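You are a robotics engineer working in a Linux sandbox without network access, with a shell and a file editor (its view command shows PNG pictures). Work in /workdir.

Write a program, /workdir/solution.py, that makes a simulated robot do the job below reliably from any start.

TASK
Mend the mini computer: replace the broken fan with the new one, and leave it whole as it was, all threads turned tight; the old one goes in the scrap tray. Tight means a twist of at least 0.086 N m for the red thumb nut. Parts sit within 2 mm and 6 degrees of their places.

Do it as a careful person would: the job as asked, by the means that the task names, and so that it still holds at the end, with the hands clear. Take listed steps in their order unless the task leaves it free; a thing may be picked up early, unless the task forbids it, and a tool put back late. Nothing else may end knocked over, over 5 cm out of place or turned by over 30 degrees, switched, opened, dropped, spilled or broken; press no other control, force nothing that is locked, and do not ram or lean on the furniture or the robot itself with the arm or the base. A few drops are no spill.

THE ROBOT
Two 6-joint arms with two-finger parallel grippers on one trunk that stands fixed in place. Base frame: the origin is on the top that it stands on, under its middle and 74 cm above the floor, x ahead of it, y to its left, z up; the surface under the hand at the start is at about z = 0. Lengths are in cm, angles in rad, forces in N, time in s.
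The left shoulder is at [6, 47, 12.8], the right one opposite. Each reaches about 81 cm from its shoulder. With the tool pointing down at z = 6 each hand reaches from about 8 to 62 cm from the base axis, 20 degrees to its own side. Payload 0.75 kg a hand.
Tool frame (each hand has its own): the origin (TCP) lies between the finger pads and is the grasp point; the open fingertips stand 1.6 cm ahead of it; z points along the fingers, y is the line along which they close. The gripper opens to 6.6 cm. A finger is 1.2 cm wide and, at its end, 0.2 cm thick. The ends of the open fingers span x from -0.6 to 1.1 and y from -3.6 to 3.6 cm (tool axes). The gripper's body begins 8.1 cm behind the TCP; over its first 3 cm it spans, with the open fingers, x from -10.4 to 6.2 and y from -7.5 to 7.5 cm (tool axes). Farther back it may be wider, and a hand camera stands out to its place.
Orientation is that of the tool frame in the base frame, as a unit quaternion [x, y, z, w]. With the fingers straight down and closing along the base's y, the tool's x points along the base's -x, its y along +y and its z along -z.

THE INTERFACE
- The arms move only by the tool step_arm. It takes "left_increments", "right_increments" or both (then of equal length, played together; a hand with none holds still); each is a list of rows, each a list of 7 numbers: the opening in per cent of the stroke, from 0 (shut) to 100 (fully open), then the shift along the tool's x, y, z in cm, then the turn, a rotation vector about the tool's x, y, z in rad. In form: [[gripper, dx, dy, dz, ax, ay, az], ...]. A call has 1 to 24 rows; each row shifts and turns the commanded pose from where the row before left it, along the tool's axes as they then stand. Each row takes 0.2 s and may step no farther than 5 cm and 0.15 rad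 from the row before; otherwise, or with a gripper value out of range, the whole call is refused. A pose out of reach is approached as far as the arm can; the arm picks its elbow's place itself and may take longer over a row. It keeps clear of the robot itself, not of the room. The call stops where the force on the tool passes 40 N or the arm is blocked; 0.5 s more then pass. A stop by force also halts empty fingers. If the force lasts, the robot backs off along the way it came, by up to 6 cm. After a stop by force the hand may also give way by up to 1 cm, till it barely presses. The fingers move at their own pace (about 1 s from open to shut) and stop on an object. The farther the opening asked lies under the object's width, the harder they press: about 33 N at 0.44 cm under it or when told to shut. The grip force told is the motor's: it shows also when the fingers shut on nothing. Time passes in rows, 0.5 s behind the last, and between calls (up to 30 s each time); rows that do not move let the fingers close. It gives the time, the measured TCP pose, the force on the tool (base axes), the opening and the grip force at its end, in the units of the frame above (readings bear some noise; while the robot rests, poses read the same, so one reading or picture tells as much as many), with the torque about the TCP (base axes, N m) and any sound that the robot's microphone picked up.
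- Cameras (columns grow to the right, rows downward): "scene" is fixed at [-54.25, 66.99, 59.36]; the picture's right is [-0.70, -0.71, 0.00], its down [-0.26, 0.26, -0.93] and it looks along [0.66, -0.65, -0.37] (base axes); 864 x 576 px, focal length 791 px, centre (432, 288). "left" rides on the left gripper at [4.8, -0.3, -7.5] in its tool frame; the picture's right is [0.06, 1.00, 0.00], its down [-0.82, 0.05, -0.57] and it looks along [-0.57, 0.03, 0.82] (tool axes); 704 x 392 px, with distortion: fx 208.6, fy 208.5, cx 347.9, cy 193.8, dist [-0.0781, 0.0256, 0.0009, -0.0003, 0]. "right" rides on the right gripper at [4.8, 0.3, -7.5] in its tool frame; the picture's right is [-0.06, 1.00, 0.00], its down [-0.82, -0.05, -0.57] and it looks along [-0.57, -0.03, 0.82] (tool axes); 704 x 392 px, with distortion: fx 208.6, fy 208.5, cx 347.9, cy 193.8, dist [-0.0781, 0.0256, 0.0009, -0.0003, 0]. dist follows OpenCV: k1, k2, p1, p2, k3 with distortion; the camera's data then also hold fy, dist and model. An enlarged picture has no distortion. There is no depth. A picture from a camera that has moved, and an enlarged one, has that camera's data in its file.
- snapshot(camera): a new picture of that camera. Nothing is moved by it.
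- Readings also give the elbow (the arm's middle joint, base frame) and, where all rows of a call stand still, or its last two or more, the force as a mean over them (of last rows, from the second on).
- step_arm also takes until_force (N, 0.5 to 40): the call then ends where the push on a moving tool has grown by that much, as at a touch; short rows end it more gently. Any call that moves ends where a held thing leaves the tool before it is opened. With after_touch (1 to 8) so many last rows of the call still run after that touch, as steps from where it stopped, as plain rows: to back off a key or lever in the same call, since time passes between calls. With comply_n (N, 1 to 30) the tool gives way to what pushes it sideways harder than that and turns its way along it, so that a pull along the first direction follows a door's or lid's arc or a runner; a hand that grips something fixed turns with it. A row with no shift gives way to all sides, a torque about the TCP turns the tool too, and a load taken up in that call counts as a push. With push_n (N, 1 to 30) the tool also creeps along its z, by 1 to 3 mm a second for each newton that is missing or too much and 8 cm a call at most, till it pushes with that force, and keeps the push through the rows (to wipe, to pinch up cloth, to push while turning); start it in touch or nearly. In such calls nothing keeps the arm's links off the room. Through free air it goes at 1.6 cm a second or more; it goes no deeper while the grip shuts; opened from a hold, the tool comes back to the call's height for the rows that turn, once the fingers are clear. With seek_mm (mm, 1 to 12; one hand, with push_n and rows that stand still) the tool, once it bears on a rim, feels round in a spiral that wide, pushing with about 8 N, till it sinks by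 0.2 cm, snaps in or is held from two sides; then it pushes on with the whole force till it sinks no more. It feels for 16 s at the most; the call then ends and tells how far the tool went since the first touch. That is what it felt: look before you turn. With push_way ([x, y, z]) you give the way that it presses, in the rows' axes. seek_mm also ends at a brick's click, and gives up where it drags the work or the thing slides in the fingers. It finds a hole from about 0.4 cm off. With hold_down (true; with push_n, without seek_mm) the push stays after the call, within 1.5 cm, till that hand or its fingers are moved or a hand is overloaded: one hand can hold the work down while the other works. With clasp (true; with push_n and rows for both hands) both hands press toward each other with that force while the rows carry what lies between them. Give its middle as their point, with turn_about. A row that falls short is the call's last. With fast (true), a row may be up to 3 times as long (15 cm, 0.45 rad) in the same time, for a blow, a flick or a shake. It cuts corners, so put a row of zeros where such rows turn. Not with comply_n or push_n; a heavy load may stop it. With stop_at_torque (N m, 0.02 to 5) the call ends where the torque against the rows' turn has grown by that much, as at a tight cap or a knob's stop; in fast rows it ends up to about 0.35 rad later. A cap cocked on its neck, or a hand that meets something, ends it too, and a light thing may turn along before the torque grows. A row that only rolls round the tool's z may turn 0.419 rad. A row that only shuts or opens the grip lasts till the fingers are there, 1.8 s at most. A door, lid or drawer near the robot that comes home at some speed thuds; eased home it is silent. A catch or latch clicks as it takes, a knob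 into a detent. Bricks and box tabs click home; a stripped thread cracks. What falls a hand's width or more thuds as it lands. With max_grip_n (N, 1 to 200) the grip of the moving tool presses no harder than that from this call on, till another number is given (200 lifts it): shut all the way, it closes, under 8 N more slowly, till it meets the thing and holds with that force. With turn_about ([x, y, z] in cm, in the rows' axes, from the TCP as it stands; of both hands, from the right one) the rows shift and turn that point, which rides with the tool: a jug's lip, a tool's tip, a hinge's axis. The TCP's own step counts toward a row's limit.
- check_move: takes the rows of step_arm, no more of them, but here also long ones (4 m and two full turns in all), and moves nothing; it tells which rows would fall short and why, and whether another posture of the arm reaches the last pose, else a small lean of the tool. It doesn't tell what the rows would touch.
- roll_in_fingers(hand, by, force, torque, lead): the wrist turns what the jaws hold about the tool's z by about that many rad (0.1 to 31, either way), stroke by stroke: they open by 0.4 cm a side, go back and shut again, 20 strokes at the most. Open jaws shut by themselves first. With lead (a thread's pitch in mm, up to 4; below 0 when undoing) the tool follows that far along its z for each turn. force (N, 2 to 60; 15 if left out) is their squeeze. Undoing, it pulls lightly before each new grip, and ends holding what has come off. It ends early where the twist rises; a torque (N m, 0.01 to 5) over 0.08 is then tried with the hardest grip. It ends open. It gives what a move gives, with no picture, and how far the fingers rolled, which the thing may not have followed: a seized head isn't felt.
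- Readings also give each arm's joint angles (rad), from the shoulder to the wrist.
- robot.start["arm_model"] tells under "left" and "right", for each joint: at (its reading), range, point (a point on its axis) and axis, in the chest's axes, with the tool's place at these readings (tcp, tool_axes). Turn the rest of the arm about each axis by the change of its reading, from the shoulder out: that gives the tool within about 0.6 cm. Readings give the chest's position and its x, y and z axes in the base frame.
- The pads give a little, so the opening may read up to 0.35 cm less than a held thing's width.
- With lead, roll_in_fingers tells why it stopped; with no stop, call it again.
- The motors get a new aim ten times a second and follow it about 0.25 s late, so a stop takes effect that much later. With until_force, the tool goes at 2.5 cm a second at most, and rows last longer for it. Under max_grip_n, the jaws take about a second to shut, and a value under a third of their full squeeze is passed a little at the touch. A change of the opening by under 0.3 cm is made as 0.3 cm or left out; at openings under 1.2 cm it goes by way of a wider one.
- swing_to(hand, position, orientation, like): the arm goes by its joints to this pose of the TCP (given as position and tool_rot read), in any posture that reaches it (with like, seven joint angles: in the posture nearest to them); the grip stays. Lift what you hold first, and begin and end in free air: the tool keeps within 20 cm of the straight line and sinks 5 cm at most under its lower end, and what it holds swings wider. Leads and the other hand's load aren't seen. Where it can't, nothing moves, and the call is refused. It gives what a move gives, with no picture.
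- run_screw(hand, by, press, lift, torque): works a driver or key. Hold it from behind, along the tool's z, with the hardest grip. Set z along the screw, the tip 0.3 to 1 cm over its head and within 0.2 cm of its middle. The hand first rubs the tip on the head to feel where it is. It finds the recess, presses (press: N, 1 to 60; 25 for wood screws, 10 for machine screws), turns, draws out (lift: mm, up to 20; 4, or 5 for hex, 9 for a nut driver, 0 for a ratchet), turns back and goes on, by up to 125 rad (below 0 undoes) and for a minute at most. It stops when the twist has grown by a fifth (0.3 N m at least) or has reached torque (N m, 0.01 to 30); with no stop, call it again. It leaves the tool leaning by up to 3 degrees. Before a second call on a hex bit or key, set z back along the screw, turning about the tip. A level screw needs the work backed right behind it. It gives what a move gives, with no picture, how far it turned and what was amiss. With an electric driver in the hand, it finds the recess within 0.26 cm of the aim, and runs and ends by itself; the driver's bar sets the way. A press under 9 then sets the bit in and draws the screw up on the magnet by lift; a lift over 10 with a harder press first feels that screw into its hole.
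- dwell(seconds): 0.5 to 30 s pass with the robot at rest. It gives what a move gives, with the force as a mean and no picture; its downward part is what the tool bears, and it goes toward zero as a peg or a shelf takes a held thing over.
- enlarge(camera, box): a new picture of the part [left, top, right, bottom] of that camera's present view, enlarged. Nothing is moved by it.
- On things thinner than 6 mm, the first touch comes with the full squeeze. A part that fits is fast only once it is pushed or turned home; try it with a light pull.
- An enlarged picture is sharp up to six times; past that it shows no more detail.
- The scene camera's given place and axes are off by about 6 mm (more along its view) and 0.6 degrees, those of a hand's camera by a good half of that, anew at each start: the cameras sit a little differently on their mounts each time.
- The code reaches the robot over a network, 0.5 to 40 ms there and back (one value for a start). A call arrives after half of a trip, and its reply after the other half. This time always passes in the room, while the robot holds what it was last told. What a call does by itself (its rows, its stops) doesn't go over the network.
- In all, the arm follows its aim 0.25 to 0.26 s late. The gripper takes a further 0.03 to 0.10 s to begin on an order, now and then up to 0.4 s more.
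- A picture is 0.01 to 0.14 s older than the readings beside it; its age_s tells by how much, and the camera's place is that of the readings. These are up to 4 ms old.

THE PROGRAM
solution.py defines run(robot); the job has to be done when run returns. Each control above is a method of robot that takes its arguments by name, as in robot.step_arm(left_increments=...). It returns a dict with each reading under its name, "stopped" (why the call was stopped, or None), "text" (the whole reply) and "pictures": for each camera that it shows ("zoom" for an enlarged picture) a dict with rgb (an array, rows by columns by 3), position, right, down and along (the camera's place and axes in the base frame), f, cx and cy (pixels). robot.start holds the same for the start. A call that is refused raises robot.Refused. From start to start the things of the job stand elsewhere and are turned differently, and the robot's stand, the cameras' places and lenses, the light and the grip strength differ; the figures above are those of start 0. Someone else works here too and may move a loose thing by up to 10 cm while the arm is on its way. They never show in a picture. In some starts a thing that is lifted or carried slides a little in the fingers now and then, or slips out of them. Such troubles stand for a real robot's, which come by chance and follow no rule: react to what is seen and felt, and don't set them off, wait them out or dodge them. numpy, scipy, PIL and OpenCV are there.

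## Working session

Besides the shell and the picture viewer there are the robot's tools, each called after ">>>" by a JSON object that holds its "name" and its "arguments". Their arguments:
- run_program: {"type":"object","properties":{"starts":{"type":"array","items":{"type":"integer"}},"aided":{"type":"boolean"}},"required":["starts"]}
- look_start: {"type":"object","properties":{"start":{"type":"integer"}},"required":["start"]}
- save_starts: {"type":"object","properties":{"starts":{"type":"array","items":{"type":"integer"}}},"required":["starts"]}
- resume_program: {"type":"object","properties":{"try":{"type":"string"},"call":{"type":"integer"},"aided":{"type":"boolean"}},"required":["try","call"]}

Start 0 reads:
t: 0.0
left_position: [33.8, 10.05, 22.43]
left_tool_rot: [0.003, 1.0, 0.009, -0.006]
left_ft_force: [0.5, 0.3, -0.1]
left_wrist_torque: [0.0, 0.0, -0.06]
left_gripper_width: 6.61
left_finger_force: 0.1
left_joint angles: [0.927, 0.391, 0.0, 1.04, 0.0, 1.731, 0.92]
left_elbow: [16.21, 33.39, 38.3]
right_position: [29.43, -19.63, 29.01]
right_tool_rot: [-0.003, 1.0, -0.008, -0.007]
right_ft_force: [0.3, -0.2, 0.3]
right_wrist_torque: [0.03, 0.0, 0.01]
right_gripper_width: 6.61
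right_finger_force: 0.1
right_joint angles: [0.862, 0.04, 0.0, 1.314, 0.002, 1.81, 0.857]
right_elbow: [10.69, -41.61, 42.49]
chest position: [0.02, 0.01, 12.8]
chest axes: [[1.0, 0.0, 0.0], [0.0, 1.0, 0.0], [0.0, 0.0, 1.0]]
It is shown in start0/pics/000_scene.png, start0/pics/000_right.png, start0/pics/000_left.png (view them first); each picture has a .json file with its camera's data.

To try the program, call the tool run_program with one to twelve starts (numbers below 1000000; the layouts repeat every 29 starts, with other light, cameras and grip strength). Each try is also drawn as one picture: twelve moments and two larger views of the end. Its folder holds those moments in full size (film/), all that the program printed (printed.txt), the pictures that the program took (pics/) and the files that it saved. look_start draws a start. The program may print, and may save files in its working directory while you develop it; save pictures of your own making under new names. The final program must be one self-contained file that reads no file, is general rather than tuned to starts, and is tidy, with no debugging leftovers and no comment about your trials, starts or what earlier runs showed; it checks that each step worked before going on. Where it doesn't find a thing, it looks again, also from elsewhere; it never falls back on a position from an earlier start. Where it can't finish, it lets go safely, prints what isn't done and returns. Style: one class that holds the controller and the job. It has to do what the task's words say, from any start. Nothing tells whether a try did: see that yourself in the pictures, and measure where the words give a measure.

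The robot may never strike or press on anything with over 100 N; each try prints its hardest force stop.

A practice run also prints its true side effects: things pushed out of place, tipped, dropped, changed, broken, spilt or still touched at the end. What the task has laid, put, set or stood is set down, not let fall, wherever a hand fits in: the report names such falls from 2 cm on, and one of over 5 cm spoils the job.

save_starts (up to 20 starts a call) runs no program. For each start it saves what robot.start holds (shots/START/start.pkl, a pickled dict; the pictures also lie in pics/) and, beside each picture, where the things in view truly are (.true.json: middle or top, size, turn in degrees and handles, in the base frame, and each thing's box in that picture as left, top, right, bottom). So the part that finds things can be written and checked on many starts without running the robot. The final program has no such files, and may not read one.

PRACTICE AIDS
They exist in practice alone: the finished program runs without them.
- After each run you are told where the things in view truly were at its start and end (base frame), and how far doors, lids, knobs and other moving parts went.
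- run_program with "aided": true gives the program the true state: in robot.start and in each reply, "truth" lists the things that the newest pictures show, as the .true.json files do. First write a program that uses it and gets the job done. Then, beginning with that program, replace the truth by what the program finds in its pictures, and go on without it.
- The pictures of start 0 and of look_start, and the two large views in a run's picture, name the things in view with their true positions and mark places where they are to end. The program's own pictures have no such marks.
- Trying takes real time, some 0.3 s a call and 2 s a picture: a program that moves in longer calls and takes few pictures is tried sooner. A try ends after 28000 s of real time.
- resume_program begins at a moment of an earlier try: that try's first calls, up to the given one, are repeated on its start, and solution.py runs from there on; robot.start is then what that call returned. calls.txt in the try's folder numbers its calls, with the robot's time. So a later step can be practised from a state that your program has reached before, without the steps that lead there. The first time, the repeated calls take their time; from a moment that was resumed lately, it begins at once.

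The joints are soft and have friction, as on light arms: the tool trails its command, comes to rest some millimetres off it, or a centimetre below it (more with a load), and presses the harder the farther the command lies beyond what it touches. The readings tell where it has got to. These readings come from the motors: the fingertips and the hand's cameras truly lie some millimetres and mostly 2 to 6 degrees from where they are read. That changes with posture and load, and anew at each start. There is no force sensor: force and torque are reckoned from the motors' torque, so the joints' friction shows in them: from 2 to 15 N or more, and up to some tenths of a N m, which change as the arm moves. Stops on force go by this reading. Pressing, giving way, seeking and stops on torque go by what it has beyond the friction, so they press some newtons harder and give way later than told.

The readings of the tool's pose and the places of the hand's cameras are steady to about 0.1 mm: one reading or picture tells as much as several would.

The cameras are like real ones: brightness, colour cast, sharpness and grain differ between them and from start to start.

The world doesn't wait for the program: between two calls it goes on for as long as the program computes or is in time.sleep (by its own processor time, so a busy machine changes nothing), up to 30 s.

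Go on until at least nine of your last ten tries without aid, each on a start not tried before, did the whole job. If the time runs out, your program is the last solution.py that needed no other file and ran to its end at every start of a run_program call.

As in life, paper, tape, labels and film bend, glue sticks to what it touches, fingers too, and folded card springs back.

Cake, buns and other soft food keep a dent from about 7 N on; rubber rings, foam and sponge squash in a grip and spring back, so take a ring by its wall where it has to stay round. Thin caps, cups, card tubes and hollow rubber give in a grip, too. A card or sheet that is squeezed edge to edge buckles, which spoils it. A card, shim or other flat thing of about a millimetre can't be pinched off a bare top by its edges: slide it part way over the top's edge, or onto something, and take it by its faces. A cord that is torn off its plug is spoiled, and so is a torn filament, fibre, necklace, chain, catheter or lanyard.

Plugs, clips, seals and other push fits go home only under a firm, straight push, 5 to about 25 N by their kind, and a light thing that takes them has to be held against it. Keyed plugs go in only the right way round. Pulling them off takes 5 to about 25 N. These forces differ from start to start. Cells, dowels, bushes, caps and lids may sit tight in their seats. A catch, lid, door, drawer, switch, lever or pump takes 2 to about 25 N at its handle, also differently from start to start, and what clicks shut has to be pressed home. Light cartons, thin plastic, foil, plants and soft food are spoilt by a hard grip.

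```bash
cd /workdir; ls -laR . | head -50; cat start0/pics/*.json; nproc; python3 -c "import cv2, scipy, numpy; print(cv2.__version__, scipy.__version__, numpy.__version__)"; python3 --version
```

```text
.:
total 16
drwxr-xr-x  4 agent agent 4096 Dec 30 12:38 .
drwxr-xr-x 22 root  root  4096 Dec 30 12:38 ..
drwxr-xr-x  2 agent agent 4096 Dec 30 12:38 pics
drwxr-xr-x  3 agent agent 4096 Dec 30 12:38 start0

./pics:
total 8
drwxr-xr-x 2 agent agent 4096 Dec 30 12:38 .
drwxr-xr-x 4 agent agent 4096 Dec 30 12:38 ..

./start0:
total 12
drwxr-xr-x 3 agent agent 4096 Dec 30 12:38 .
drwxr-xr-x 4 agent agent 4096 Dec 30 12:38 ..
drwxr-xr-x 2 agent agent 4096 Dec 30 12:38 pics

./start0/pics:
total 1264
drwxr-xr-x 2 agent agent   4096 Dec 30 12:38 .
drwxr-xr-x 3 agent agent   4096 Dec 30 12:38 ..
-rw-r--r-- 1 agent agent    272 Jan  1  1970 000_left.json
-rw-r--r-- 1 agent agent 291801 Jan  1  1970 000_left.png
-rw-r--r-- 1 agent agent    276 Jan  1  1970 000_right.json
-rw-r--r-- 1 agent agent 398654 Jan  1  1970 000_right.png
-rw-r--r-- 1 agent agent    196 Jan  1  1970 000_scene.json
-rw-r--r-- 1 agent agent 577299 Jan  1  1970 000_scene.png
{"position": [29.17, 9.64, 29.96], "right": [-0.0541, 0.9983, 0.0182], "down": [0.8236, 0.0343, 0.5662], "along": [0.5646, 0.0456, -0.824], "f": 208.6, "cx": 347.9, "cy": 193.8, "fy": 208.5, "dist": [-0.0781, 0.0256, 0.0009, -0.0003, 0], "model": "radial", "age_s": 0.042}{"position": [24.68, -19.22, 36.47], "right": [0.0555, 0.9984, -0.0159], "down": [0.8244, -0.0368, 0.5648], "along": [0.5633, -0.0444, -0.825], "f": 208.6, "cx": 347.9, "cy": 193.8, "fy": 208.5, "dist": [-0.0781, 0.0256, 0.0009, -0.0003, 0], "model": "radial", "age_s": 0.016}{"position": [-54.25, 66.99, 59.36], "right": [-0.7008, -0.7134, 0.0], "down": [-0.2633, 0.2586, -0.9294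], "along": [0.663, -0.6513, -0.3691], "f": 791.3, "cx": 432.0, "cy": 288.0, "age_s": 0.028}2
4.12.0 1.16.1 2.3.5
Python 3.13.15
```

View /workdir/start0/pics/000_scene.png

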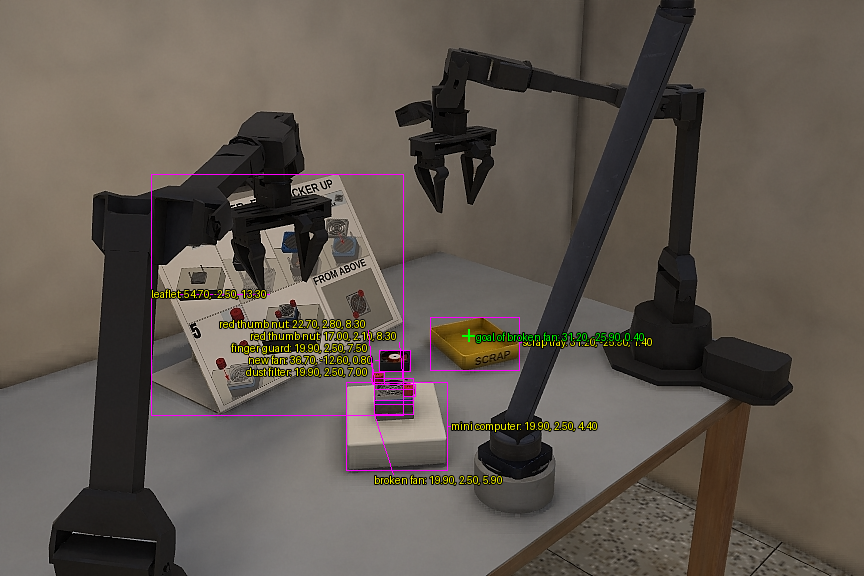

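View /workdir/start0/pics/000_left.png

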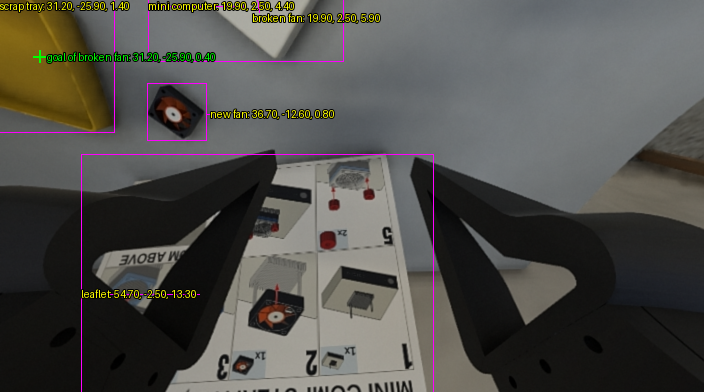

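View /workdir/start0/pics/000_right.png

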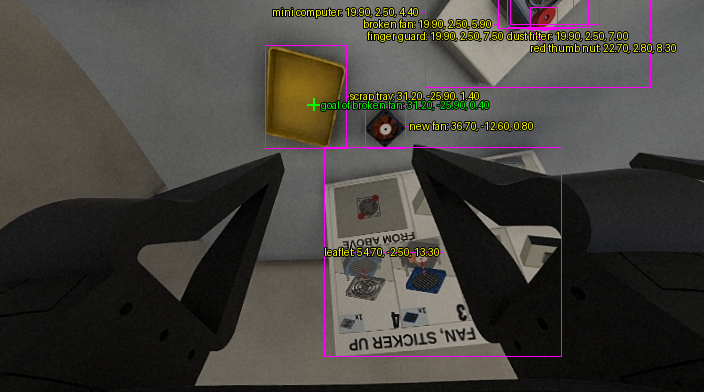

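>>> {"name": "save_starts", "arguments": {"starts": [0,1,2,3,4,5,6,7,8,9,10,11,12,13,14,15,16,17,18,19]}}

```text
shots/0: start.pkl, pics/000_scene.true.json, pics/000_right.true.json, pics/000_left.true.json
shots/1: start.pkl, pics/000_scene.true.json, pics/000_right.true.json, pics/000_left.true.json
shots/2: start.pkl, pics/000_scene.true.json, pics/000_right.true.json, pics/000_left.true.json
shots/3: start.pkl, pics/000_scene.true.json, pics/000_right.true.json, pics/000_left.true.json
shots/4: start.pkl, pics/000_scene.true.json, pics/000_right.true.json, pics/000_left.true.json
shots/5: start.pkl, pics/000_scene.true.json, pics/000_right.true.json, pics/000_left.true.json
shots/6: start.pkl, pics/000_scene.true.json, pics/000_right.true.json, pics/000_left.true.json
shots/7: start.pkl, pics/000_scene.true.json, pics/000_right.true.json, pics/000_left.true.json
shots/8: start.pkl, pics/000_scene.true.json, pics/000_right.true.json, pics/000_left.true.json
shots/9: start.pkl, pics/000_scene.true.json, pics/000_right.true.json, pics/000_left.true.json
shots/10: start.pkl, pics/000_scene.true.json, pics/000_right.true.json, pics/000_left.true.json
shots/11: start.pkl, pics/000_scene.true.json, pics/000_right.true.json, pics/000_left.true.json
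shots/12: start.pkl, pics/000_scene.true.json, pics/000_right.true.json, pics/000_left.true.json
shots/13: start.pkl, pics/000_scene.true.json, pics/000_right.true.json, pics/000_left.true.json
shots/14: start.pkl, pics/000_scene.true.json, pics/000_right.true.json, pics/000_left.true.json
shots/15: start.pkl, pics/000_scene.true.json, pics/000_right.true.json, pics/000_left.true.json
shots/16: start.pkl, pics/000_scene.true.json, pics/000_right.true.json, pics/000_left.true.json
shots/17: start.pkl, pics/000_scene.true.json, pics/000_right.true.json, pics/000_left.true.json
shots/18: start.pkl, pics/000_scene.true.json, pics/000_right.true.json, pics/000_left.true.json
shots/19: start.pkl, pics/000_scene.true.json, pics/000_right.true.json, pics/000_left.true.json
```

```bash
cd /workdir; ls -R shots | head -40; cat shots/0/pics/*scene*.true.json
```

```text
shots:
0
1
10
11
12
13
14
15
16
17
18
19
2
3
4
5
6
7
8
9

shots/0:
pics
start.pkl

shots/0/pics:
000_left.json
000_left.png
000_left.true.json
000_right.json
000_right.png
000_right.true.json
000_scene.json
000_scene.png
000_scene.true.json

shots/1:
pics
start.pkl
{"time_s": 0.0, "things": [{"name": "mini computer", "centre": [19.9, 2.5, 4.4], "size": [16.0, 13.0, 8.8], "yaw": -38.0, "tilt": 0, "foot_top_z": [0.0, 8.8], "box": [346, 382, 447, 470]}, {"name": "new fan", "centre": [36.7, -12.6, 0.8], "size": [5.0, 5.0, 1.5], "yaw": 45.0, "tilt": 0, "foot_top_z": [0.0, 1.5], "box": [379, 350, 410, 371]}, {"name": "dust filter", "centre": [19.9, 2.5, 7.0], "size": [5.0, 5.0, 0.6], "yaw": -38.0, "tilt": 0, "foot_top_z": [6.7, 7.3], "box": [374, 384, 413, 404]}, {"name": "finger guard", "centre": [19.9, 2.5, 7.5], "size": [5.0, 5.0, 0.5], "yaw": -38.0, "tilt": 0, "foot_top_z": [7.3, 7.8], "box": [374, 378, 413, 400]},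 {"name": "red thumb nut", "centre": [17.0, 2.1, 8.3], "size": [1.6, 1.6, 1.1], "yaw": -38.0, "tilt": 0, "foot_top_z": [7.8, 8.9], "box": [403, 384, 415, 396]}, {"name": "red thumb nut", "centre": [22.7, 2.8, 8.3], "size": [1.6, 1.6, 1.1], "yaw": -38.0, "tilt": 0, "foot_top_z": [7.8, 8.9], "box": [372, 372, 384, 384]}, {"name": "broken fan", "centre": [19.9, 2.5, 5.9], "size": [5.0, 5.0, 1.5], "yaw": -38.0, "tilt": 0, "foot_top_z": [5.2, 6.7], "box": [374, 389, 413, 414]}, {"name": "scrap tray", "top": [31.2, -25.9, 0.4], "size": [10.0, 12.0], "yaw": -108.0}, {"name": "leaflet", "centre": [54.7, -2.5, 13.3], "size": [42.0, 19.3, 26.5], "yaw": -82.0, "tilt": 0, "foot_top_z": [0.0, 26.5], "box": [151, 174, 403, 415]}, {"name": "scrap tray", "centre": [31.2, -25.9, 1.4], "size": [11.0, 13.0, 2.8], "yaw": -108.0, "tilt": 0, "foot_top_z": [0.0, 2.8], "box": [430, 317, 519, 370]}]}
```

>>> {"name": "save_starts", "arguments": {"starts": [20,21,22,23,24,25,26,27,28]}}

```text
shots/20: start.pkl, pics/000_scene.true.json, pics/000_right.true.json, pics/000_left.true.json
shots/21: start.pkl, pics/000_scene.true.json, pics/000_right.true.json, pics/000_left.true.json
shots/22: start.pkl, pics/000_scene.true.json, pics/000_right.true.json, pics/000_left.true.json
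shots/23: start.pkl, pics/000_scene.true.json, pics/000_right.true.json, pics/000_left.true.json
shots/24: start.pkl, pics/000_scene.true.json, pics/000_right.true.json, pics/000_left.true.json
shots/25: start.pkl, pics/000_scene.true.json, pics/000_right.true.json, pics/000_left.true.json
shots/26: start.pkl, pics/000_scene.true.json, pics/000_right.true.json, pics/000_left.true.json
shots/27: start.pkl, pics/000_scene.true.json, pics/000_right.true.json, pics/000_left.true.json
shots/28: start.pkl, pics/000_scene.true.json, pics/000_right.true.json, pics/000_left.true.json
```

```bash
cd /workdir; cat > summ.py <<'E'
import json,pickle,glob
for s in range(29):
    try: st=pickle.load(open(f'shots/{s}/start.pkl','rb'))
    except Exception as e: print(s,e); continue
    th={}
    for c in ('scene','left','right'):
        for t in json.load(open(f'shots/{s}/pics/000_{c}.true.json'))['things']:
            if 'centre' in t: th[(t['name'],tuple(t['centre']))]=t
    print('---',s,st['left_position'],st['right_position'],st['pictures']['scene']['position'])
    for k,t in sorted(th.items()): print('   ',k[0],t['centre'],t['size'],t['yaw'])
E
python3 summ.py | head -130; python3 -c "
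import pickle
st=pickle.load(open('/workdir/shots/0/start.pkl','rb'))
for k,v in st.items():
    if k!='pictures': print(k,':',v)
for k,v in st['pictures'].items(): print(k,{a:b for a,b in v.items() if a!='rgb'})
"
```

```text
--- 0 [33.8, 10.05, 22.43] [29.43, -19.63, 29.01] [-54.25  66.99  59.36]
    broken fan [19.9, 2.5, 5.9] [5.0, 5.0, 1.5] -38.0
    dust filter [19.9, 2.5, 7.0] [5.0, 5.0, 0.6] -38.0
    finger guard [19.9, 2.5, 7.5] [5.0, 5.0, 0.5] -38.0
    leaflet [54.7, -2.5, 13.3] [42.0, 19.3, 26.5] -82.0
    mini computer [19.9, 2.5, 4.4] [16.0, 13.0, 8.8] -38.0
    new fan [36.7, -12.6, 0.8] [5.0, 5.0, 1.5] 45.0
    red thumb nut [17.0, 2.1, 8.3] [1.6, 1.6, 1.1] -38.0
    red thumb nut [22.7, 2.8, 8.3] [1.6, 1.6, 1.1] -38.0
    scrap tray [31.2, -25.9, 1.4] [11.0, 13.0, 2.8] -108.0
--- 1 [35.48, 42.17, 31.47] [39.5, -46.99, 20.22] [ -2.67  23.06 104.76]
    broken fan [22.3, 14.4, 5.9] [5.0, 5.0, 1.5] -45.0
    dust filter [22.3, 14.4, 7.0] [5.0, 5.0, 0.6] -45.0
    finger guard [22.3, 14.4, 7.5] [5.0, 5.0, 0.5] -45.0
    mini computer [22.3, 14.4, 4.4] [16.0, 13.0, 8.8] -45.0
    new fan [40.8, 3.9, 0.8] [5.0, 5.0, 1.5] 122.0
    red thumb nut [19.4, 14.4, 8.3] [1.6, 1.6, 1.1] -45.0
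    red thumb nut [25.1, 14.4, 8.3] [1.6, 1.6, 1.1] -45.0
    scrap tray [27.5, -17.3, 1.4] [11.0, 13.0, 2.8] -58.0
--- 2 [32.86, 13.06, 22.51] [26.95, -10.13, 27.25] [-54.47  76.04  36.27]
    broken fan [24.4, 7.1, 5.9] [5.0, 5.0, 1.5] -38.0
    dust filter [24.4, 7.1, 7.0] [5.0, 5.0, 0.6] -38.0
    finger guard [24.4, 7.1, 7.5] [5.0, 5.0, 0.5] -38.0
    leaflet [57.1, 2.2, 13.3] [42.0, 19.3, 26.5] -83.0
    mini computer [24.4, 7.1, 4.4] [16.0, 13.0, 8.8] -38.0
    new fan [21.4, -11.2, 0.8] [5.0, 5.0, 1.5] 104.0
    red thumb nut [21.6, 6.7, 8.3] [1.6, 1.6, 1.1] -38.0
    red thumb nut [27.2, 7.4, 8.3] [1.6, 1.6, 1.1] -38.0
    scrap tray [33.1, -24.4, 1.4] [11.0, 13.0, 2.8] -73.0
--- 3 [35.84, 21.52, 22.56] [34.81, -4.69, 22.35] [-29.63  51.01  70.68]
    broken fan [20.2, 8.7, 5.9] [5.0, 5.0, 1.5] -21.0
    dust filter [20.2, 8.7, 7.0] [5.0, 5.0, 0.6] -21.0
    finger guard [20.2, 8.7, 7.5] [5.0, 5.0, 0.5] -21.0
    leaflet [49.6, 15.5, 13.3] [42.0, 19.3, 26.5] -84.0
    mini computer [20.2, 8.7, 4.4] [16.0, 13.0, 8.8] -21.0
    new fan [15.9, -4.9, 0.8] [5.0, 5.0, 1.5] 10.0
    red thumb nut [17.6, 7.6, 8.3] [1.6, 1.6, 1.1] -21.0
    red thumb nut [22.8, 9.8, 8.3] [1.6, 1.6, 1.1] -21.0
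    scrap tray [37.8, -17.6, 1.4] [11.0, 13.0, 2.8] -7.0
--- 4 [35.36, 22.23, 22.62] [34.64, -6.04, 22.38] [ 12.15 -75.55  39.79]
    broken fan [33.2, 4.8, 5.9] [5.0, 5.0, 1.5] -96.0
    dust filter [33.2, 4.8, 7.0] [5.0, 5.0, 0.6] -96.0
    finger guard [33.2, 4.8, 7.5] [5.0, 5.0, 0.5] -96.0
    leaflet [54.2, 10.1, 13.3] [42.0, 19.3, 26.5] -84.0
    mini computer [33.2, 4.8, 4.4] [16.0, 13.0, 8.8] -96.0
    new fan [10.4, -16.8, 0.8] [5.0, 5.0, 1.5] -59.0
    red thumb nut [31.5, 7.0, 8.3] [1.6, 1.6, 1.1] -96.0
    red thumb nut [35.0, 2.6, 8.3] [1.6, 1.6, 1.1] -96.0
    scrap tray [16.4, -0.9, 1.4] [11.0, 13.0, 2.8] 23.0
--- 5 [34.99, 4.3, 22.3] [32.79, -25.83, 22.64] [  8.22 -15.42 100.01]
    broken fan [17.4, -2.6, 5.9] [5.0, 5.0, 1.5] -122.0
    dust filter [17.4, -2.6, 7.0] [5.0, 5.0, 0.6] -122.0
    finger guard [17.4, -2.6, 7.5] [5.0, 5.0, 0.5] -122.0
    leaflet [57.3, -17.6, 13.3] [42.0, 19.3, 26.5] -87.0
    mini computer [17.4, -2.6, 4.4] [16.0, 13.0, 8.8] -122.0
    new fan [19.2, -26.2, 0.8] [5.0, 5.0, 1.5] -8.0
    red thumb nut [16.8, 0.2, 8.3] [1.6, 1.6, 1.1] -122.0
    red thumb nut [18.1, -5.3, 8.3] [1.6, 1.6, 1.1] -122.0
    scrap tray [36.2, -15.3, 1.4] [11.0, 13.0, 2.8] 13.0
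--- 6 [33.14, 12.16, 26.21] [31.57, -15.97, 27.93] [11.25  5.47 93.51]
    broken fan [34.5, -0.6, 5.9] [5.0, 5.0, 1.5] -98.0
    dust filter [34.5, -0.6, 7.0] [5.0, 5.0, 0.6] -98.0
    finger guard [34.5, -0.6, 7.5] [5.0, 5.0, 0.5] -98.0
    leaflet [58.3, 7.4, 13.3] [42.0, 19.3, 26.5] -81.0
    mini computer [34.5, -0.6, 4.4] [16.0, 13.0, 8.8] -98.0
    new fan [14.4, -1.6, 0.8] [5.0, 5.0, 1.5] 46.0
    red thumb nut [32.8, 1.6, 8.3] [1.6, 1.6, 1.1] -98.0
    red thumb nut [36.3, -2.9, 8.3] [1.6, 1.6, 1.1] -98.0
    scrap tray [34.8, -19.6, 1.4] [11.0, 13.0, 2.8] -54.0
--- 7 [33.79, 10.17, 22.39] [35.04, -22.6, 22.56] [-4.09 -4.1  95.04]
    broken fan [23.6, 2.0, 5.9] [5.0, 5.0, 1.5] -94.0
    dust filter [23.6, 2.0, 7.0] [5.0, 5.0, 0.6] -94.0
    finger guard [23.6, 2.0, 7.5] [5.0, 5.0, 0.5] -94.0
    leaflet [46.5, -2.7, 13.3] [42.0, 19.3, 26.5] -79.0
    mini computer [23.6, 2.0, 4.4] [16.0, 13.0, 8.8] -94.0
    new fan [26.8, -26.4, 0.8] [5.0, 5.0, 1.5] -27.0
    red thumb nut [21.8, 4.1, 8.3] [1.6, 1.6, 1.1] -94.0
    red thumb nut [25.5, -0.2, 8.3] [1.6, 1.6, 1.1] -94.0
    scrap tray [10.5, -25.0, 1.4] [11.0, 13.0, 2.8] -108.0
--- 8 [32.62, 13.41, 22.44] [31.87, -15.02, 22.56] [  1.67 -25.8   95.  ]
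    broken fan [33.1, 1.9, 5.9] [5.0, 5.0, 1.5] -135.0
    dust filter [33.1, 1.9, 7.0] [5.0, 5.0, 0.6] -135.0
    finger guard [33.1, 1.9, 7.5] [5.0, 5.0, 0.5] -135.0
    leaflet [58.4, -3.7, 13.3] [42.0, 19.3, 26.5] -95.0
    mini computer [33.1, 1.9, 4.4] [16.0, 13.0, 8.8] -135.0
    new fan [29.2, -13.9, 0.8] [5.0, 5.0, 1.5] 174.0
    red thumb nut [33.0, -0.9, 8.3] [1.6, 1.6, 1.1] -135.0
    red thumb nut [33.1, 4.8, 8.3] [1.6, 1.6, 1.1] -135.0
    scrap tray [22.4, -26.0, 1.4] [11.0, 13.0, 2.8] -97.0
--- 9 [30.64, 28.55, 32.19] [28.71, -1.15, 22.35] [-25.53  18.73 128.22]
    broken fan [15.7, 13.7, 5.9] [5.0, 5.0, 1.5] -33.0
    dust filter [15.7, 13.7, 7.0] [5.0, 5.0, 0.6] -33.0
    finger guard [15.7, 13.7, 7.5] [5.0, 5.0, 0.5] -33.0
    leaflet [43.5, -3.8, 13.3] [42.0, 19.3, 26.5] -82.0
    mini computer [15.7, 13.7, 4.4] [16.0, 13.0, 8.8] -33.0
    new fan [14.3, -4.9, 0.8] [5.0, 5.0, 1.5] 88.0
    red thumb nut [12.9, 13.2, 8.3] [1.6, 1.6, 1.1] -33.0
    red thumb nut [18.5, 14.3, 8.3] [1.6, 1.6, 1.1] -33.0
    scrap tray [18.7, -23.4, 1.4] [11.0, 13.0, 2.8] -56.0
--- 10 [33.12, 12.28, 22.44] [30.53, -17.83, 26.95] [ -5.65 -15.03  99.74]
    broken fan [23.7, 3.2, 5.9] [5.0, 5.0, 1.5] -123.0
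    dust filter [23.7, 3.2, 7.0] [5.0, 5.0, 0.6] -123.0
    finger guard [23.7, 3.2, 7.5] [5.0, 5.0, 0.5] -123.0
    leaflet [54.0, 6.0, 13.3] [42.0, 19.3, 26.5] -88.0
    mini computer [23.7, 3.2, 4.4] [16.0, 13.0, 8.8] -123.0
    new fan [30.5, -19.7, 0.8] [5.0, 5.0, 1.5] 113.0
    red thumb nut [23.1, 6.0, 8.3] [1.6, 1.6, 1.1] -123.0
    red thumb nut [24.3, 0.4, 8.3] [1.6, 1.6, 1.1] -123.0
    scrap tray [21.6, -33.3, 1.4] [11.0, 13.0, 2.8] -62.0
--- 11 [32.64, 13.48, 22.51] [35.94, -21.15, 22.56] [ 5.34 15.72 96.74]
    broken fan [30.9, 0.4, 5.9] [5.0, 5.0, 1.5] -136.0
    dust filter [30.9, 0.4, 7.0] [5.0, 5.0, 0.6] -136.0
    finger guard [30.9, 0.4, 7.5] [5.0, 5.0, 0.5] -136.0
    leaflet [56.6, -11.3, 13.3] [42.0, 19.3, 26.5] -96.0
    mini computer [30.9, 0.4, 4.4] [16.0, 13.0, 8.8] -136.0
    new fan [25.0, -28.2, 0.8] [5.0, 5.0, 1.5] -42.0
    red thumb nut [30.8, -2.4, 8.3] [1.6, 1.6, 1.1] -136.0
    red thumb nut [30.9, 3.3, 8.3] [1.6, 1.6, 1.1] -136.0
    scrap tray [8.6, -16.6, 1.4] [11.0, 13.0, 2.8] 25.0
--- 12 [31.91, 33.69, 28.45] [28.6, -1.85, 22.36] [-9.09  1.9  96.2 ]
    broken fan [20.4, 10.5, 5.9] [5.0, 5.0, 1.5] -138.0
    dust filter [20.4, 10.5, 7.0] [5.0, 5.0, 0.6] -138.0
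    finger guard [20.4, 10.5, 7.5] [5.0, 5.0, 0.5] -138.0
    leaflet [47.8, -7.6, 13.3] [42.0, 19.3, 26.5] -97.0
    mini computer [20.4, 10.5, 4.4] [16.0, 13.0, 8.8] -138.0
    new fan [29.3, -13.4, 0.8] [5.0, 5.0, 1.5] -34.0
    red thumb nut [20.2, 7.7, 8.3] [1.6, 1.6, 1.1] -138.0
    red thumb nut [20.5, 13.3, 8.3] [1.6, 1.6, 1.1] -138.0
    scrap tray [15.4, -16.9, 1.4] [11.0, 13.0, 2.8] -91.0
--- 13 [27.16, 22.83, 31.13] [34.05, -8.78, 22.4] [-27.24 -62.83  30.48]
stopped : None
text : t: 0.0
left_position: [33.8, 10.05, 22.43]
left_tool_rot: [0.003, 1.0, 0.009, -0.006]
left_ft_force: [0.5, 0.3, -0.1]
left_wrist_torque: [0.0, 0.0, -0.06]
left_gripper_width: 6.61
left_finger_force: 0.1
left_joint angles: [0.927, 0.391, 0.0, 1.04, 0.0, 1.731, 0.92]
left_elbow: [16.21, 33.39, 38.3]
right_position: [29.43, -19.63, 29.01]
right_tool_rot: [-0.003, 1.0, -0.008, -0.007]
right_ft_force: [0.3, -0.2, 0.3]
right_wrist_torque: [0.03, 0.0, 0.01]
right_gripper_width: 6.61
right_finger_force: 0.1
right_joint angles: [0.862, 0.04, 0.0, 1.314, 0.002, 1.81, 0.857]
right_elbow: [10.69, -41.61, 42.49]
chest position: [0.02, 0.01, 12.8]
chest axes: [[1.0, 0.0, 0.0], [0.0, 1.0, 0.0], [0.0, 0.0, 1.0]]
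t : 0.0
left_position : [33.8, 10.05, 22.43]
left_tool_rot : [0.003, 1.0, 0.009, -0.006]
left_ft_force : [0.5, 0.3, -0.1]
left_wrist_torque : [0.0, 0.0, -0.06]
left_gripper_width : 6.61
left_finger_force : 0.1
left_joint angles : [0.927, 0.391, 0.0, 1.04, 0.0, 1.731, 0.92]
left_elbow : [16.21, 33.39, 38.3]
right_position : [29.43, -19.63, 29.01]
right_tool_rot : [-0.003, 1.0, -0.008, -0.007]
right_ft_force : [0.3, -0.2, 0.3]
right_wrist_torque : [0.03, 0.0, 0.01]
right_gripper_width : 6.61
right_finger_force : 0.1
right_joint angles : [0.862, 0.04, 0.0, 1.314, 0.002, 1.81, 0.857]
right_elbow : [10.69, -41.61, 42.49]
chest position : [0.02, 0.01, 12.8]
chest axes : [[1.0, 0.0, 0.0], [0.0, 1.0, 0.0], [0.0, 0.0, 1.0]]
arm_model : {'left': {'at': [0.92607, 0.39183, 0.00017, 1.04004, -0.00017, 1.73189, 0.92031], 'range': [[-3.05433, 3.05433], [-1.81514, 1.22173], [0.0, 0.0], [0.03491, 3.10669], [-3.05433, 3.05433], [-1.8326, 2.19911], [-3.05433, 3.05433]], 'point': [[6.0, 47.0, -4.8], [6.0, 47.0, 0.0], [6.0, 47.0, 0.0], [16.19, 33.45, 25.46], [28.1, 17.62, 28.23], [34.05, 9.7, 29.61], [33.91, 9.89, 19.14]], 'axis': [[0.0, 0.0, -1.0], [0.7992, 0.601, 0.0], [0.0, 0.0, 0.0], [0.7992, 0.601, 0.0], [-0.5952, 0.7915, -0.1386], [0.7992, 0.601, 0.0001], [0.0132, -0.0177, 0.9998]], 'slides': [False, False, False, False, False, False, False], 'tcp': [33.79, 10.06, 9.64], 'tool_axes': [[-0.9999, 0.0047, 0.0125], [0.0049, 0.9998, 0.0177], [-0.0124, 0.0177, -0.9998]]}, 'right': {'at': [0.86254, 0.04067, 0.0, 1.31353, 0.00122, 1.80938, 0.85713], 'range': [[-3.05433, 3.05433], [-1.81514, 1.22173], [0.0, 0.0], [0.03491, 3.10669], [-3.05433, 3.05433], [-1.8326, 2.19911], [-3.05433, 3.05433]], 'point': [[6.0, -47.0, -4.8], [6.0, -47.0, 0.0], [6.0, -47.0, 0.0], [10.66, -41.56, 29.74], [23.37, -26.72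, 34.04], [29.72, -19.3, 36.18], [29.56, -19.47, 25.71]], 'axis': [[0.0, 0.0, 1.0], [-0.7596, 0.6504, 0.0], [0.0, 0.0, 0.0], [-0.7596, 0.6504, 0.0], [0.6353, 0.7418, 0.2149], [-0.7597, 0.6502, 0.0012], [-0.0152, -0.0159, -0.9998]], 'slides': [False, False, False, False, False, False, False], 'tcp': [29.42, -19.62, 16.21], 'tool_axes': [[-0.9999, -0.0049, 0.0145], [-0.0052, 0.9999, -0.0158], [-0.0144, -0.0159, -0.9998]]}}
scene {'position': array([-54.25,  66.99,  59.36]), 'right': array([-0.7008, -0.7134,  0.    ]), 'down': array([-0.2633,  0.2586, -0.9294]), 'along': array([ 0.663 , -0.6513, -0.3691]), 'f': 791.3, 'cx': 432.0, 'cy': 288.0, 'age_s': 0.028}
right {'position': array([ 24.68, -19.22,  36.47]), 'right': array([ 0.0555,  0.9984, -0.0159]), 'down': array([ 0.8244, -0.0368,  0.5648]), 'along': array([ 0.5633, -0.0444, -0.825 ]), 'f': 208.6, 'cx': 347.9, 'cy': 193.8, 'fy': 208.5, 'dist': array([-0.0781,  0.0256,  0.0009, -0.0003,  0.    ]), 'model': 'radial', 'age_s': 0.016}
left {'position': array([29.17,  9.64, 29.96]), 'right': array([-0.0541,  0.9983,  0.0182]), 'down': array([0.8236, 0.0343, 0.5662]), 'along': array([ 0.5646,  0.0456, -0.824 ]), 'f': 208.6, 'cx': 347.9, 'cy': 193.8, 'fy': 208.5, 'dist': array([-0.0781,  0.0256,  0.0009, -0.0003,  0.    ]), 'model': 'radial', 'age_s': 0.042}Traceback (most recent call last):
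  File "/workdir/summ.py", line 10, in <module>
    for k,t in sorted(th.items()): print('   ',k[0],t['centre'],t['size'],t['yaw'])
                                   ~~~~~^^^^^^^^^^^^^^^^^^^^^^^^^^^^^^^^^^^^^^^^^^^
BrokenPipeError: [Errno 32] Broken pipe
```

```bash
cd /workdir; cat > summ.py <<'E'
import json,pickle,glob
import numpy as np
for s in range(29):
    st=pickle.load(open(f'shots/{s}/start.pkl','rb'))
    th={}
    for c in ('scene','left','right'):
        for t in json.load(open(f'shots/{s}/pics/000_{c}.true.json'))['things']:
            if 'centre' in t: th[t['name']]=t
    f=lambda n:(f"{th[n]['centre'][0]:5.1f},{th[n]['centre'][1]:5.1f},{th[n]['yaw']:5.0f}" if n in th else '   ---          ')
    print(s,'PC',f('mini computer'),'| new',f('new fan'),'| tray',f('scrap tray'),'| leaf',f('leaflet'),'| cam',np.round(st['pictures']['scene']['position']),st['pictures']['scene']['f'], set(th)-{'mini computer','new fan','scrap tray','leaflet','red thumb nut','broken fan','dust filter','finger guard'}, [th[n]['size'] for n in ('mini computer','new fan','scrap tray') if n in th]==[[16,13,8.8],[5,5,1.5],[11,13,2.8]], st['arm_model']['left']['point'][1],st['chest position'])
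E
python3 summ.py
python3 - <<'E'
import cv2,numpy as np
ims=[cv2.resize(cv2.imread(f'/workdir/shots/{s}/pics/000_scene.png'),(432,288),interpolation=cv2.INTER_AREA) for s in range(29)]
ims.append(ims[0]*0)
cv2.imwrite('/workdir/m1.png',np.vstack([np.hstack(ims[i*4:i*4+4]) for i in range(4)]))
E
```

```text
0 PC  19.9,  2.5,  -38 | new  36.7,-12.6,   45 | tray  31.2,-25.9, -108 | leaf  54.7, -2.5,  -82 | cam [-54.  67.  59.] 791.3 set() True [6.0, 47.0, 0.0] [0.02, 0.01, 12.8]
1 PC  22.3, 14.4,  -45 | new  40.8,  3.9,  122 | tray  27.5,-17.3,  -58 | leaf    ---           | cam [ -3.  23. 105.] 643.4 set() True [6.0, 47.0, 0.0] [-0.01, 0.0, 12.8]
2 PC  24.4,  7.1,  -38 | new  21.4,-11.2,  104 | tray  33.1,-24.4,  -73 | leaf  57.1,  2.2,  -83 | cam [-54.  76.  36.] 791.3 set() True [6.0, 47.0, 0.0] [-0.01, -0.0, 12.8]
3 PC  20.2,  8.7,  -21 | new  15.9, -4.9,   10 | tray  37.8,-17.6,   -7 | leaf  49.6, 15.5,  -84 | cam [-30.  51.  71.] 791.3 set() True [6.0, 47.0, 0.0] [0.03, 0.01, 12.8]
4 PC  33.2,  4.8,  -96 | new  10.4,-16.8,  -59 | tray  16.4, -0.9,   23 | leaf  54.2, 10.1,  -84 | cam [ 12. -76.  40.] 791.3 set() True [6.0, 47.0, 0.0] [0.0, 0.01, 12.81]
5 PC  17.4, -2.6, -122 | new  19.2,-26.2,   -8 | tray  36.2,-15.3,   13 | leaf  57.3,-17.6,  -87 | cam [  8. -15. 100.] 625.1 set() True [6.0, 47.0, 0.0] [-0.01, -0.0, 12.81]
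6 PC  34.5, -0.6,  -98 | new  14.4, -1.6,   46 | tray  34.8,-19.6,  -54 | leaf  58.3,  7.4,  -81 | cam [11.  5. 94.] 791.3 set() True [6.0, 47.0, 0.0] [-0.01, 0.02, 12.79]
7 PC  23.6,  2.0,  -94 | new  26.8,-26.4,  -27 | tray  10.5,-25.0, -108 | leaf  46.5, -2.7,  -79 | cam [-4. -4. 95.] 791.3 set() True [6.0, 47.0, 0.0] [-0.01, -0.02, 12.8]
8 PC  33.1,  1.9, -135 | new  29.2,-13.9,  174 | tray  22.4,-26.0,  -97 | leaf  58.4, -3.7,  -95 | cam [  2. -26.  95.] 611.9 set() True [6.0, 47.0, 0.0] [0.0, -0.01, 12.8]
9 PC  15.7, 13.7,  -33 | new  14.3, -4.9,   88 | tray  18.7,-23.4,  -56 | leaf  43.5, -3.8,  -82 | cam [-26.  19. 128.] 791.3 set() True [6.0, 47.0, 0.0] [0.0, 0.01, 12.81]
10 PC  23.7,  3.2, -123 | new  30.5,-19.7,  113 | tray  21.6,-33.3,  -62 | leaf  54.0,  6.0,  -88 | cam [ -6. -15. 100.] 784.9 set() True [6.0, 47.0, 0.0] [-0.0, 0.01, 12.8]
11 PC  30.9,  0.4, -136 | new  25.0,-28.2,  -42 | tray   8.6,-16.6,   25 | leaf  56.6,-11.3,  -96 | cam [ 5. 16. 97.] 788.0 set() True [6.0, 47.0, 0.0] [0.0, -0.01, 12.81]
12 PC  20.4, 10.5, -138 | new  29.3,-13.4,  -34 | tray  15.4,-16.9,  -91 | leaf  47.8, -7.6,  -97 | cam [-9.  2. 96.] 791.3 set() True [6.0, 47.0, 0.0] [0.01, 0.01, 12.79]
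13 PC  22.1,  8.7, -104 | new  18.7, -8.7,  -28 | tray  34.9,-15.4,  165 | leaf  55.8,  5.5,  -89 | cam [-27. -63.  30.] 791.3 set() True [6.0, 47.0, 0.0] [-0.0, 0.02, 12.8]
14 PC  16.6,  7.1, -137 | new  37.5,  0.1,  103 | tray  24.9,-16.2,  144 | leaf  56.4,  5.4, -103 | cam [-8. -2. 97.] 684.8 set() True [6.0, 47.0, 0.0] [-0.01, 0.02, 12.8]
15 PC  28.5,  8.7,  -45 | new  32.5,-10.4,   98 | tray  14.8,-12.6,  139 | leaf  55.2,  2.4,  -90 | cam [-30. -49.  57.] 754.1 set() True [6.0, 47.0, 0.0] [0.0, 0.0, 12.79]
16 PC  24.4,  8.1, -122 | new  19.5, -9.1,  -10 | tray  36.6,-16.5,  161 | leaf  54.8, 18.4,  -91 | cam [  4.  22. 100.] 791.3 set() True [6.0, 47.0, 0.0] [0.0, -0.01, 12.81]
17 PC  28.4, 10.9, -141 | new  25.0,-10.8, -100 | tray  12.3,-15.8,  -98 | leaf  54.0,-10.5,  -84 | cam [-20.   9. 135.] 791.3 set() True [6.0, 47.0, 0.0] [-0.0, -0.02, 12.81]
18 PC  24.1, 10.7,  -57 | new  14.5, -4.6,  -29 | tray  35.3,-12.8,  -32 | leaf  59.5,  1.2,  -97 | cam [ 8. -9. 96.] 789.1 set() True [6.0, 47.0, 0.0] [0.01, 0.01, 12.8]
19 PC  27.0,  1.7, -106 | new   6.0, -8.6,  -65 | tray  25.6,-28.2,  -94 | leaf  51.1,  5.7,  -77 | cam [-6. -9. 92.] 791.3 set() True [6.0, 47.0, 0.0] [-0.0, 0.01, 12.8]
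20 PC  22.8,  6.9, -106 | new  32.8,-12.5,  -78 | tray  38.4,-26.1, -109 | leaf  55.9, 15.6,  -78 | cam [ 13. -81.  54.] 736.6 set() True [6.0, 47.0, 0.0] [-0.0, 0.02, 12.82]
21 PC  20.6,  8.9,  -69 | new  36.0,  6.7,   86 | tray  28.6,-12.4,  155 | leaf  58.7, 16.2,  -85 | cam [-1.  7. 99.] 661.1 set() True [6.0, 47.0, 0.0] [0.02, -0.01, 12.81]
22 PC  16.2,  8.6, -122 | new  14.0,-13.8,  -22 | tray  22.2,-30.0,  -96 | leaf  43.7,  0.3,  -81 | cam [-56.  82.  36.] 791.3 set() True [6.0, 47.0, 0.0] [0.01, -0.0, 12.79]
23 PC  14.3, 12.0, -177 | new  -3.5,-14.4,  -10 | tray  20.4,-18.3,  -78 | leaf  46.2,-12.6,  -83 | cam [-36.  49.  71.] 791.3 set() True [6.0, 47.0, 0.0] [0.0, -0.01, 12.8]
24 PC  16.7,  4.2, -122 | new  32.4, -7.2,   52 | tray  28.0,-25.0,  -72 | leaf  53.8, -4.6,  -89 | cam [-5. -0. 95.] 696.8 set() True [6.0, 47.0, 0.0] [0.01, 0.01, 12.79]
25 PC  19.0, 13.4,  -85 | new  30.0, -1.8,  -85 | tray    ---           | leaf    ---           | cam [-27.  37.  91.] 791.3 set() False [6.0, 47.0, 0.0] [-0.01, -0.0, 12.81]
26 PC  14.2, 15.6,  -79 | new  13.2, -8.2, -170 | tray  20.7,-27.8,  -61 | leaf  39.2,  8.7,  -74 | cam [-47.  39.  76.] 733.4 set() True [6.0, 47.0, 0.0] [0.0, -0.01, 12.81]
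27 PC  26.5, 14.3, -104 | new  30.8, -2.3,  -19 | tray  23.9,-22.9,  -93 | leaf  52.5, -6.4, -103 | cam [-33. -46.  51.] 770.5 set() True [6.0, 47.0, 0.0] [-0.0, 0.01, 12.8]
28 PC  18.2, -2.6,  -56 | new  25.9,-19.6,  141 | tray  28.0,-33.4,  -69 | leaf  50.1, -8.0,  -87 | cam [ -6.   4. 112.] 770.4 set() True [6.0, 47.0, 0.0] [-0.01, 0.01, 12.81]
```

View /workdir/m1.png

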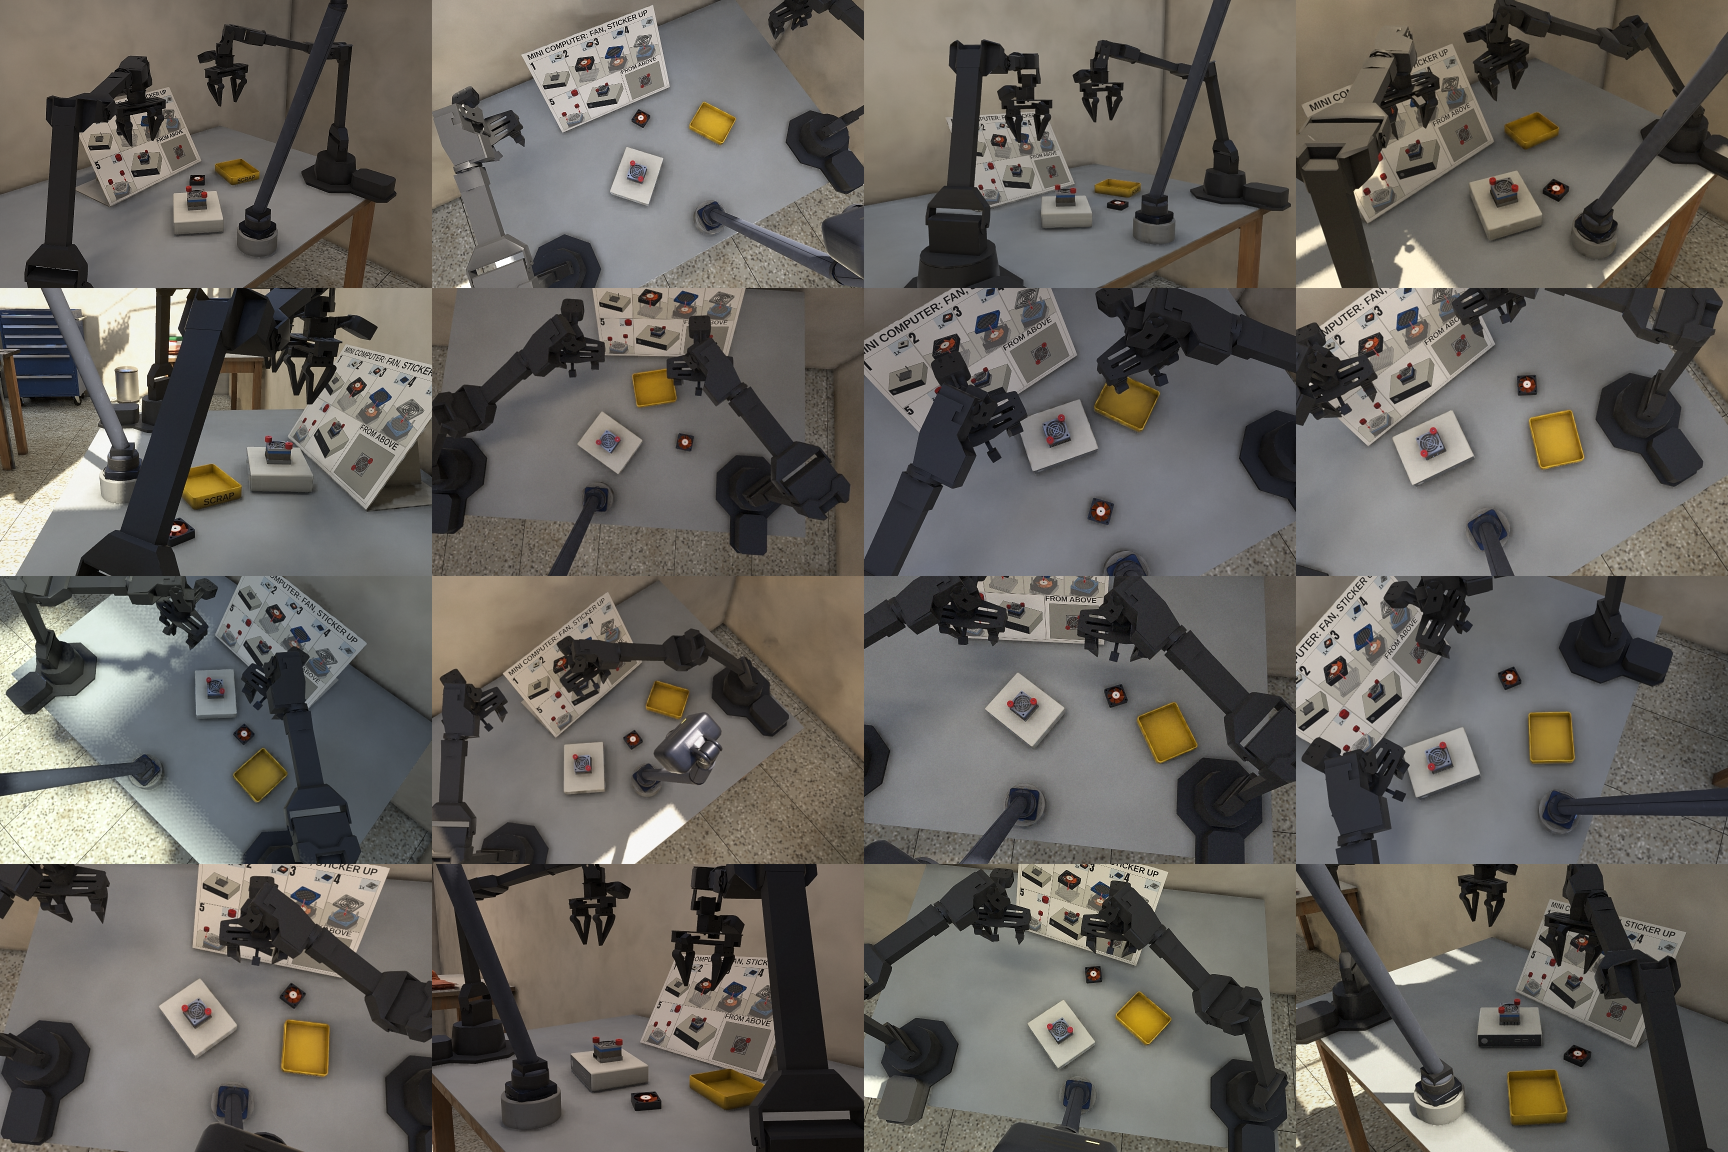

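```bash
cd /workdir; cat > solution.py <<'E'
import numpy as np, cv2
def run(robot):
    for i,b in enumerate([[170,0,490,270],[180,60,340,180],[290,30,450,150],[200,150,360,270],[320,90,480,210],[340,295,484,395],[380,210,452,260]]):
        r=robot.enlarge(camera='scene',box=b)
        p=r['pictures']['zoom']
        print(r['text'], p['rgb'].shape, {k:v for k,v in p.items() if k!='rgb'})
    print([m for m in dir(robot) if not m.startswith('_')])
E
```

```text
(no output)
```

>>> {"name": "run_program", "arguments": {"starts": [1]}}

```text
start 1: the program ran to its end; ended at 0 s after 7 calls; force stops 0; side effects: none; picture: runs/003_start1/film.png
truly, at the start (base frame, cm): mini computer middle [22.3, 14.4, 4.4], turned -45.0 degrees; new fan middle [40.8, 3.9, 0.8], turned 122.0 degrees; dust filter middle [22.3, 14.4, 7.0], turned -45.0 degrees; finger guard middle [22.3, 14.4, 7.5], turned -45.0 degrees; red thumb nut middle [19.4, 14.4, 8.3], turned -45.0 degrees; red thumb nut middle [25.1, 14.4, 8.3], turned -45.0 degrees; broken fan middle [22.3, 14.4, 5.9], turned -45.0 degrees; scrap tray top [27.5, -17.3, 0.4], turned -58.0 degrees; scrap tray middle [27.5, -17.3, 1.4], turned -58.0 degrees
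truly, at the end (base frame, cm): mini computer middle [22.3, 14.4, 4.4], turned -45.0 degrees; new fan middle [40.8, 3.9, 0.8], turned 122.0 degrees; dust filter middle [22.3, 14.4, 7.0], turned -45.0 degrees; finger guard middle [22.3, 14.4, 7.5], turned -45.0 degrees; red thumb nut middle [19.4, 14.4, 8.3], turned -45.0 degrees; red thumb nut middle [25.1, 14.4, 8.3], turned -45.0 degrees; broken fan middle [22.3, 14.4, 5.9], turned -45.0 degrees; scrap tray top [27.5, -17.3, 0.4], turned -58.0 degrees; scrap tray middle [27.5, -17.3, 1.4], turned -58.0 degrees
2.13 times; it has an f, cx and cy of its own (576, 864, 3) {'position': array([ -2.67,  23.06, 104.76]), 'right': array([-0.4574, -0.8893,  0.    ]), 'down': array([-0.8372,  0.4306, -0.3373]), 'along': array([ 0.2999, -0.1543, -0.9414]), 'f': 1372.6, 'cx': 649.6, 'cy': 614.4, 'age_s': 0.026}
4.80 times; it has an f, cx and cy of its own (576, 864, 3) {'position': array([ -2.67,  23.06, 104.76]), 'right': array([-0.4574, -0.8893,  0.    ]), 'down': array([-0.8372,  0.4306, -0.3373]), 'along': array([ 0.2999, -0.1543, -0.9414]), 'f': 3088.2, 'cx': 1257.6, 'cy': 1094.4, 'age_s': 0.023}
4.80 times; it has an f, cx and cy of its own (576, 864, 3) {'position': array([ -2.67,  23.06, 104.76]), 'right': array([-0.4574, -0.8893,  0.    ]), 'down': array([-0.8372,  0.4306, -0.3373]), 'along': array([ 0.2999, -0.1543, -0.9414]), 'f': 3088.2, 'cx': 729.6, 'cy': 1238.4, 'age_s': 0.043}
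4.80 times; it has an f, cx and cy of its own (576, 864, 3) {'position': array([ -2.67,  23.06, 104.76]), 'right': array([-0.4574, -0.8893,  0.    ]), 'down': array([-0.8372,  0.4306, -0.3373]), 'along': array([ 0.2999, -0.1543, -0.9414]), 'f': 3088.2, 'cx': 1161.6, 'cy': 662.4, 'age_s': 0.017}
4.80 times; it has an f, cx and cy of its own (576, 864, 3) {'position': array([ -2.67,  23.06, 104.76]), 'right': array([-0.4574, -0.8893,  0.    ]), 'down': array([-0.8372,  0.4306, -0.3373]), 'along': array([ 0.2999, -0.1543, -0.9414]), 'f': 3088.2, 'cx': 585.6, 'cy': 950.4, 'age_s': 0.037}
5.76 times; it has an f, cx and cy of its own (576, 864, 3) {'position': array([ -2.67,  23.06, 104.76]), 'right': array([-0.4574, -0.8893,  0.    ]), 'down': array([-0.8372,  0.4306, -0.3373]), 'along': array([ 0.2999, -0.1543, -0.9414]), 'f': 3705.9, 'cx': 547.2, 'cy': -40.3, 'age_s': 0.033}
11.52 times; it has an f, cx and cy of its own (576, 864, 3) {'position': array([ -2.67,  23.06, 104.76]), 'right': array([-0.4574, -0.8893,  0.    ]), 'down': array([-0.8372,  0.4306, -0.3373]), 'along': array([ 0.2999, -0.1543, -0.9414]), 'f': 7411.8, 'cx': 616.3, 'cy': 898.6, 'age_s': 0.02}
['Refused', 'start']
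```

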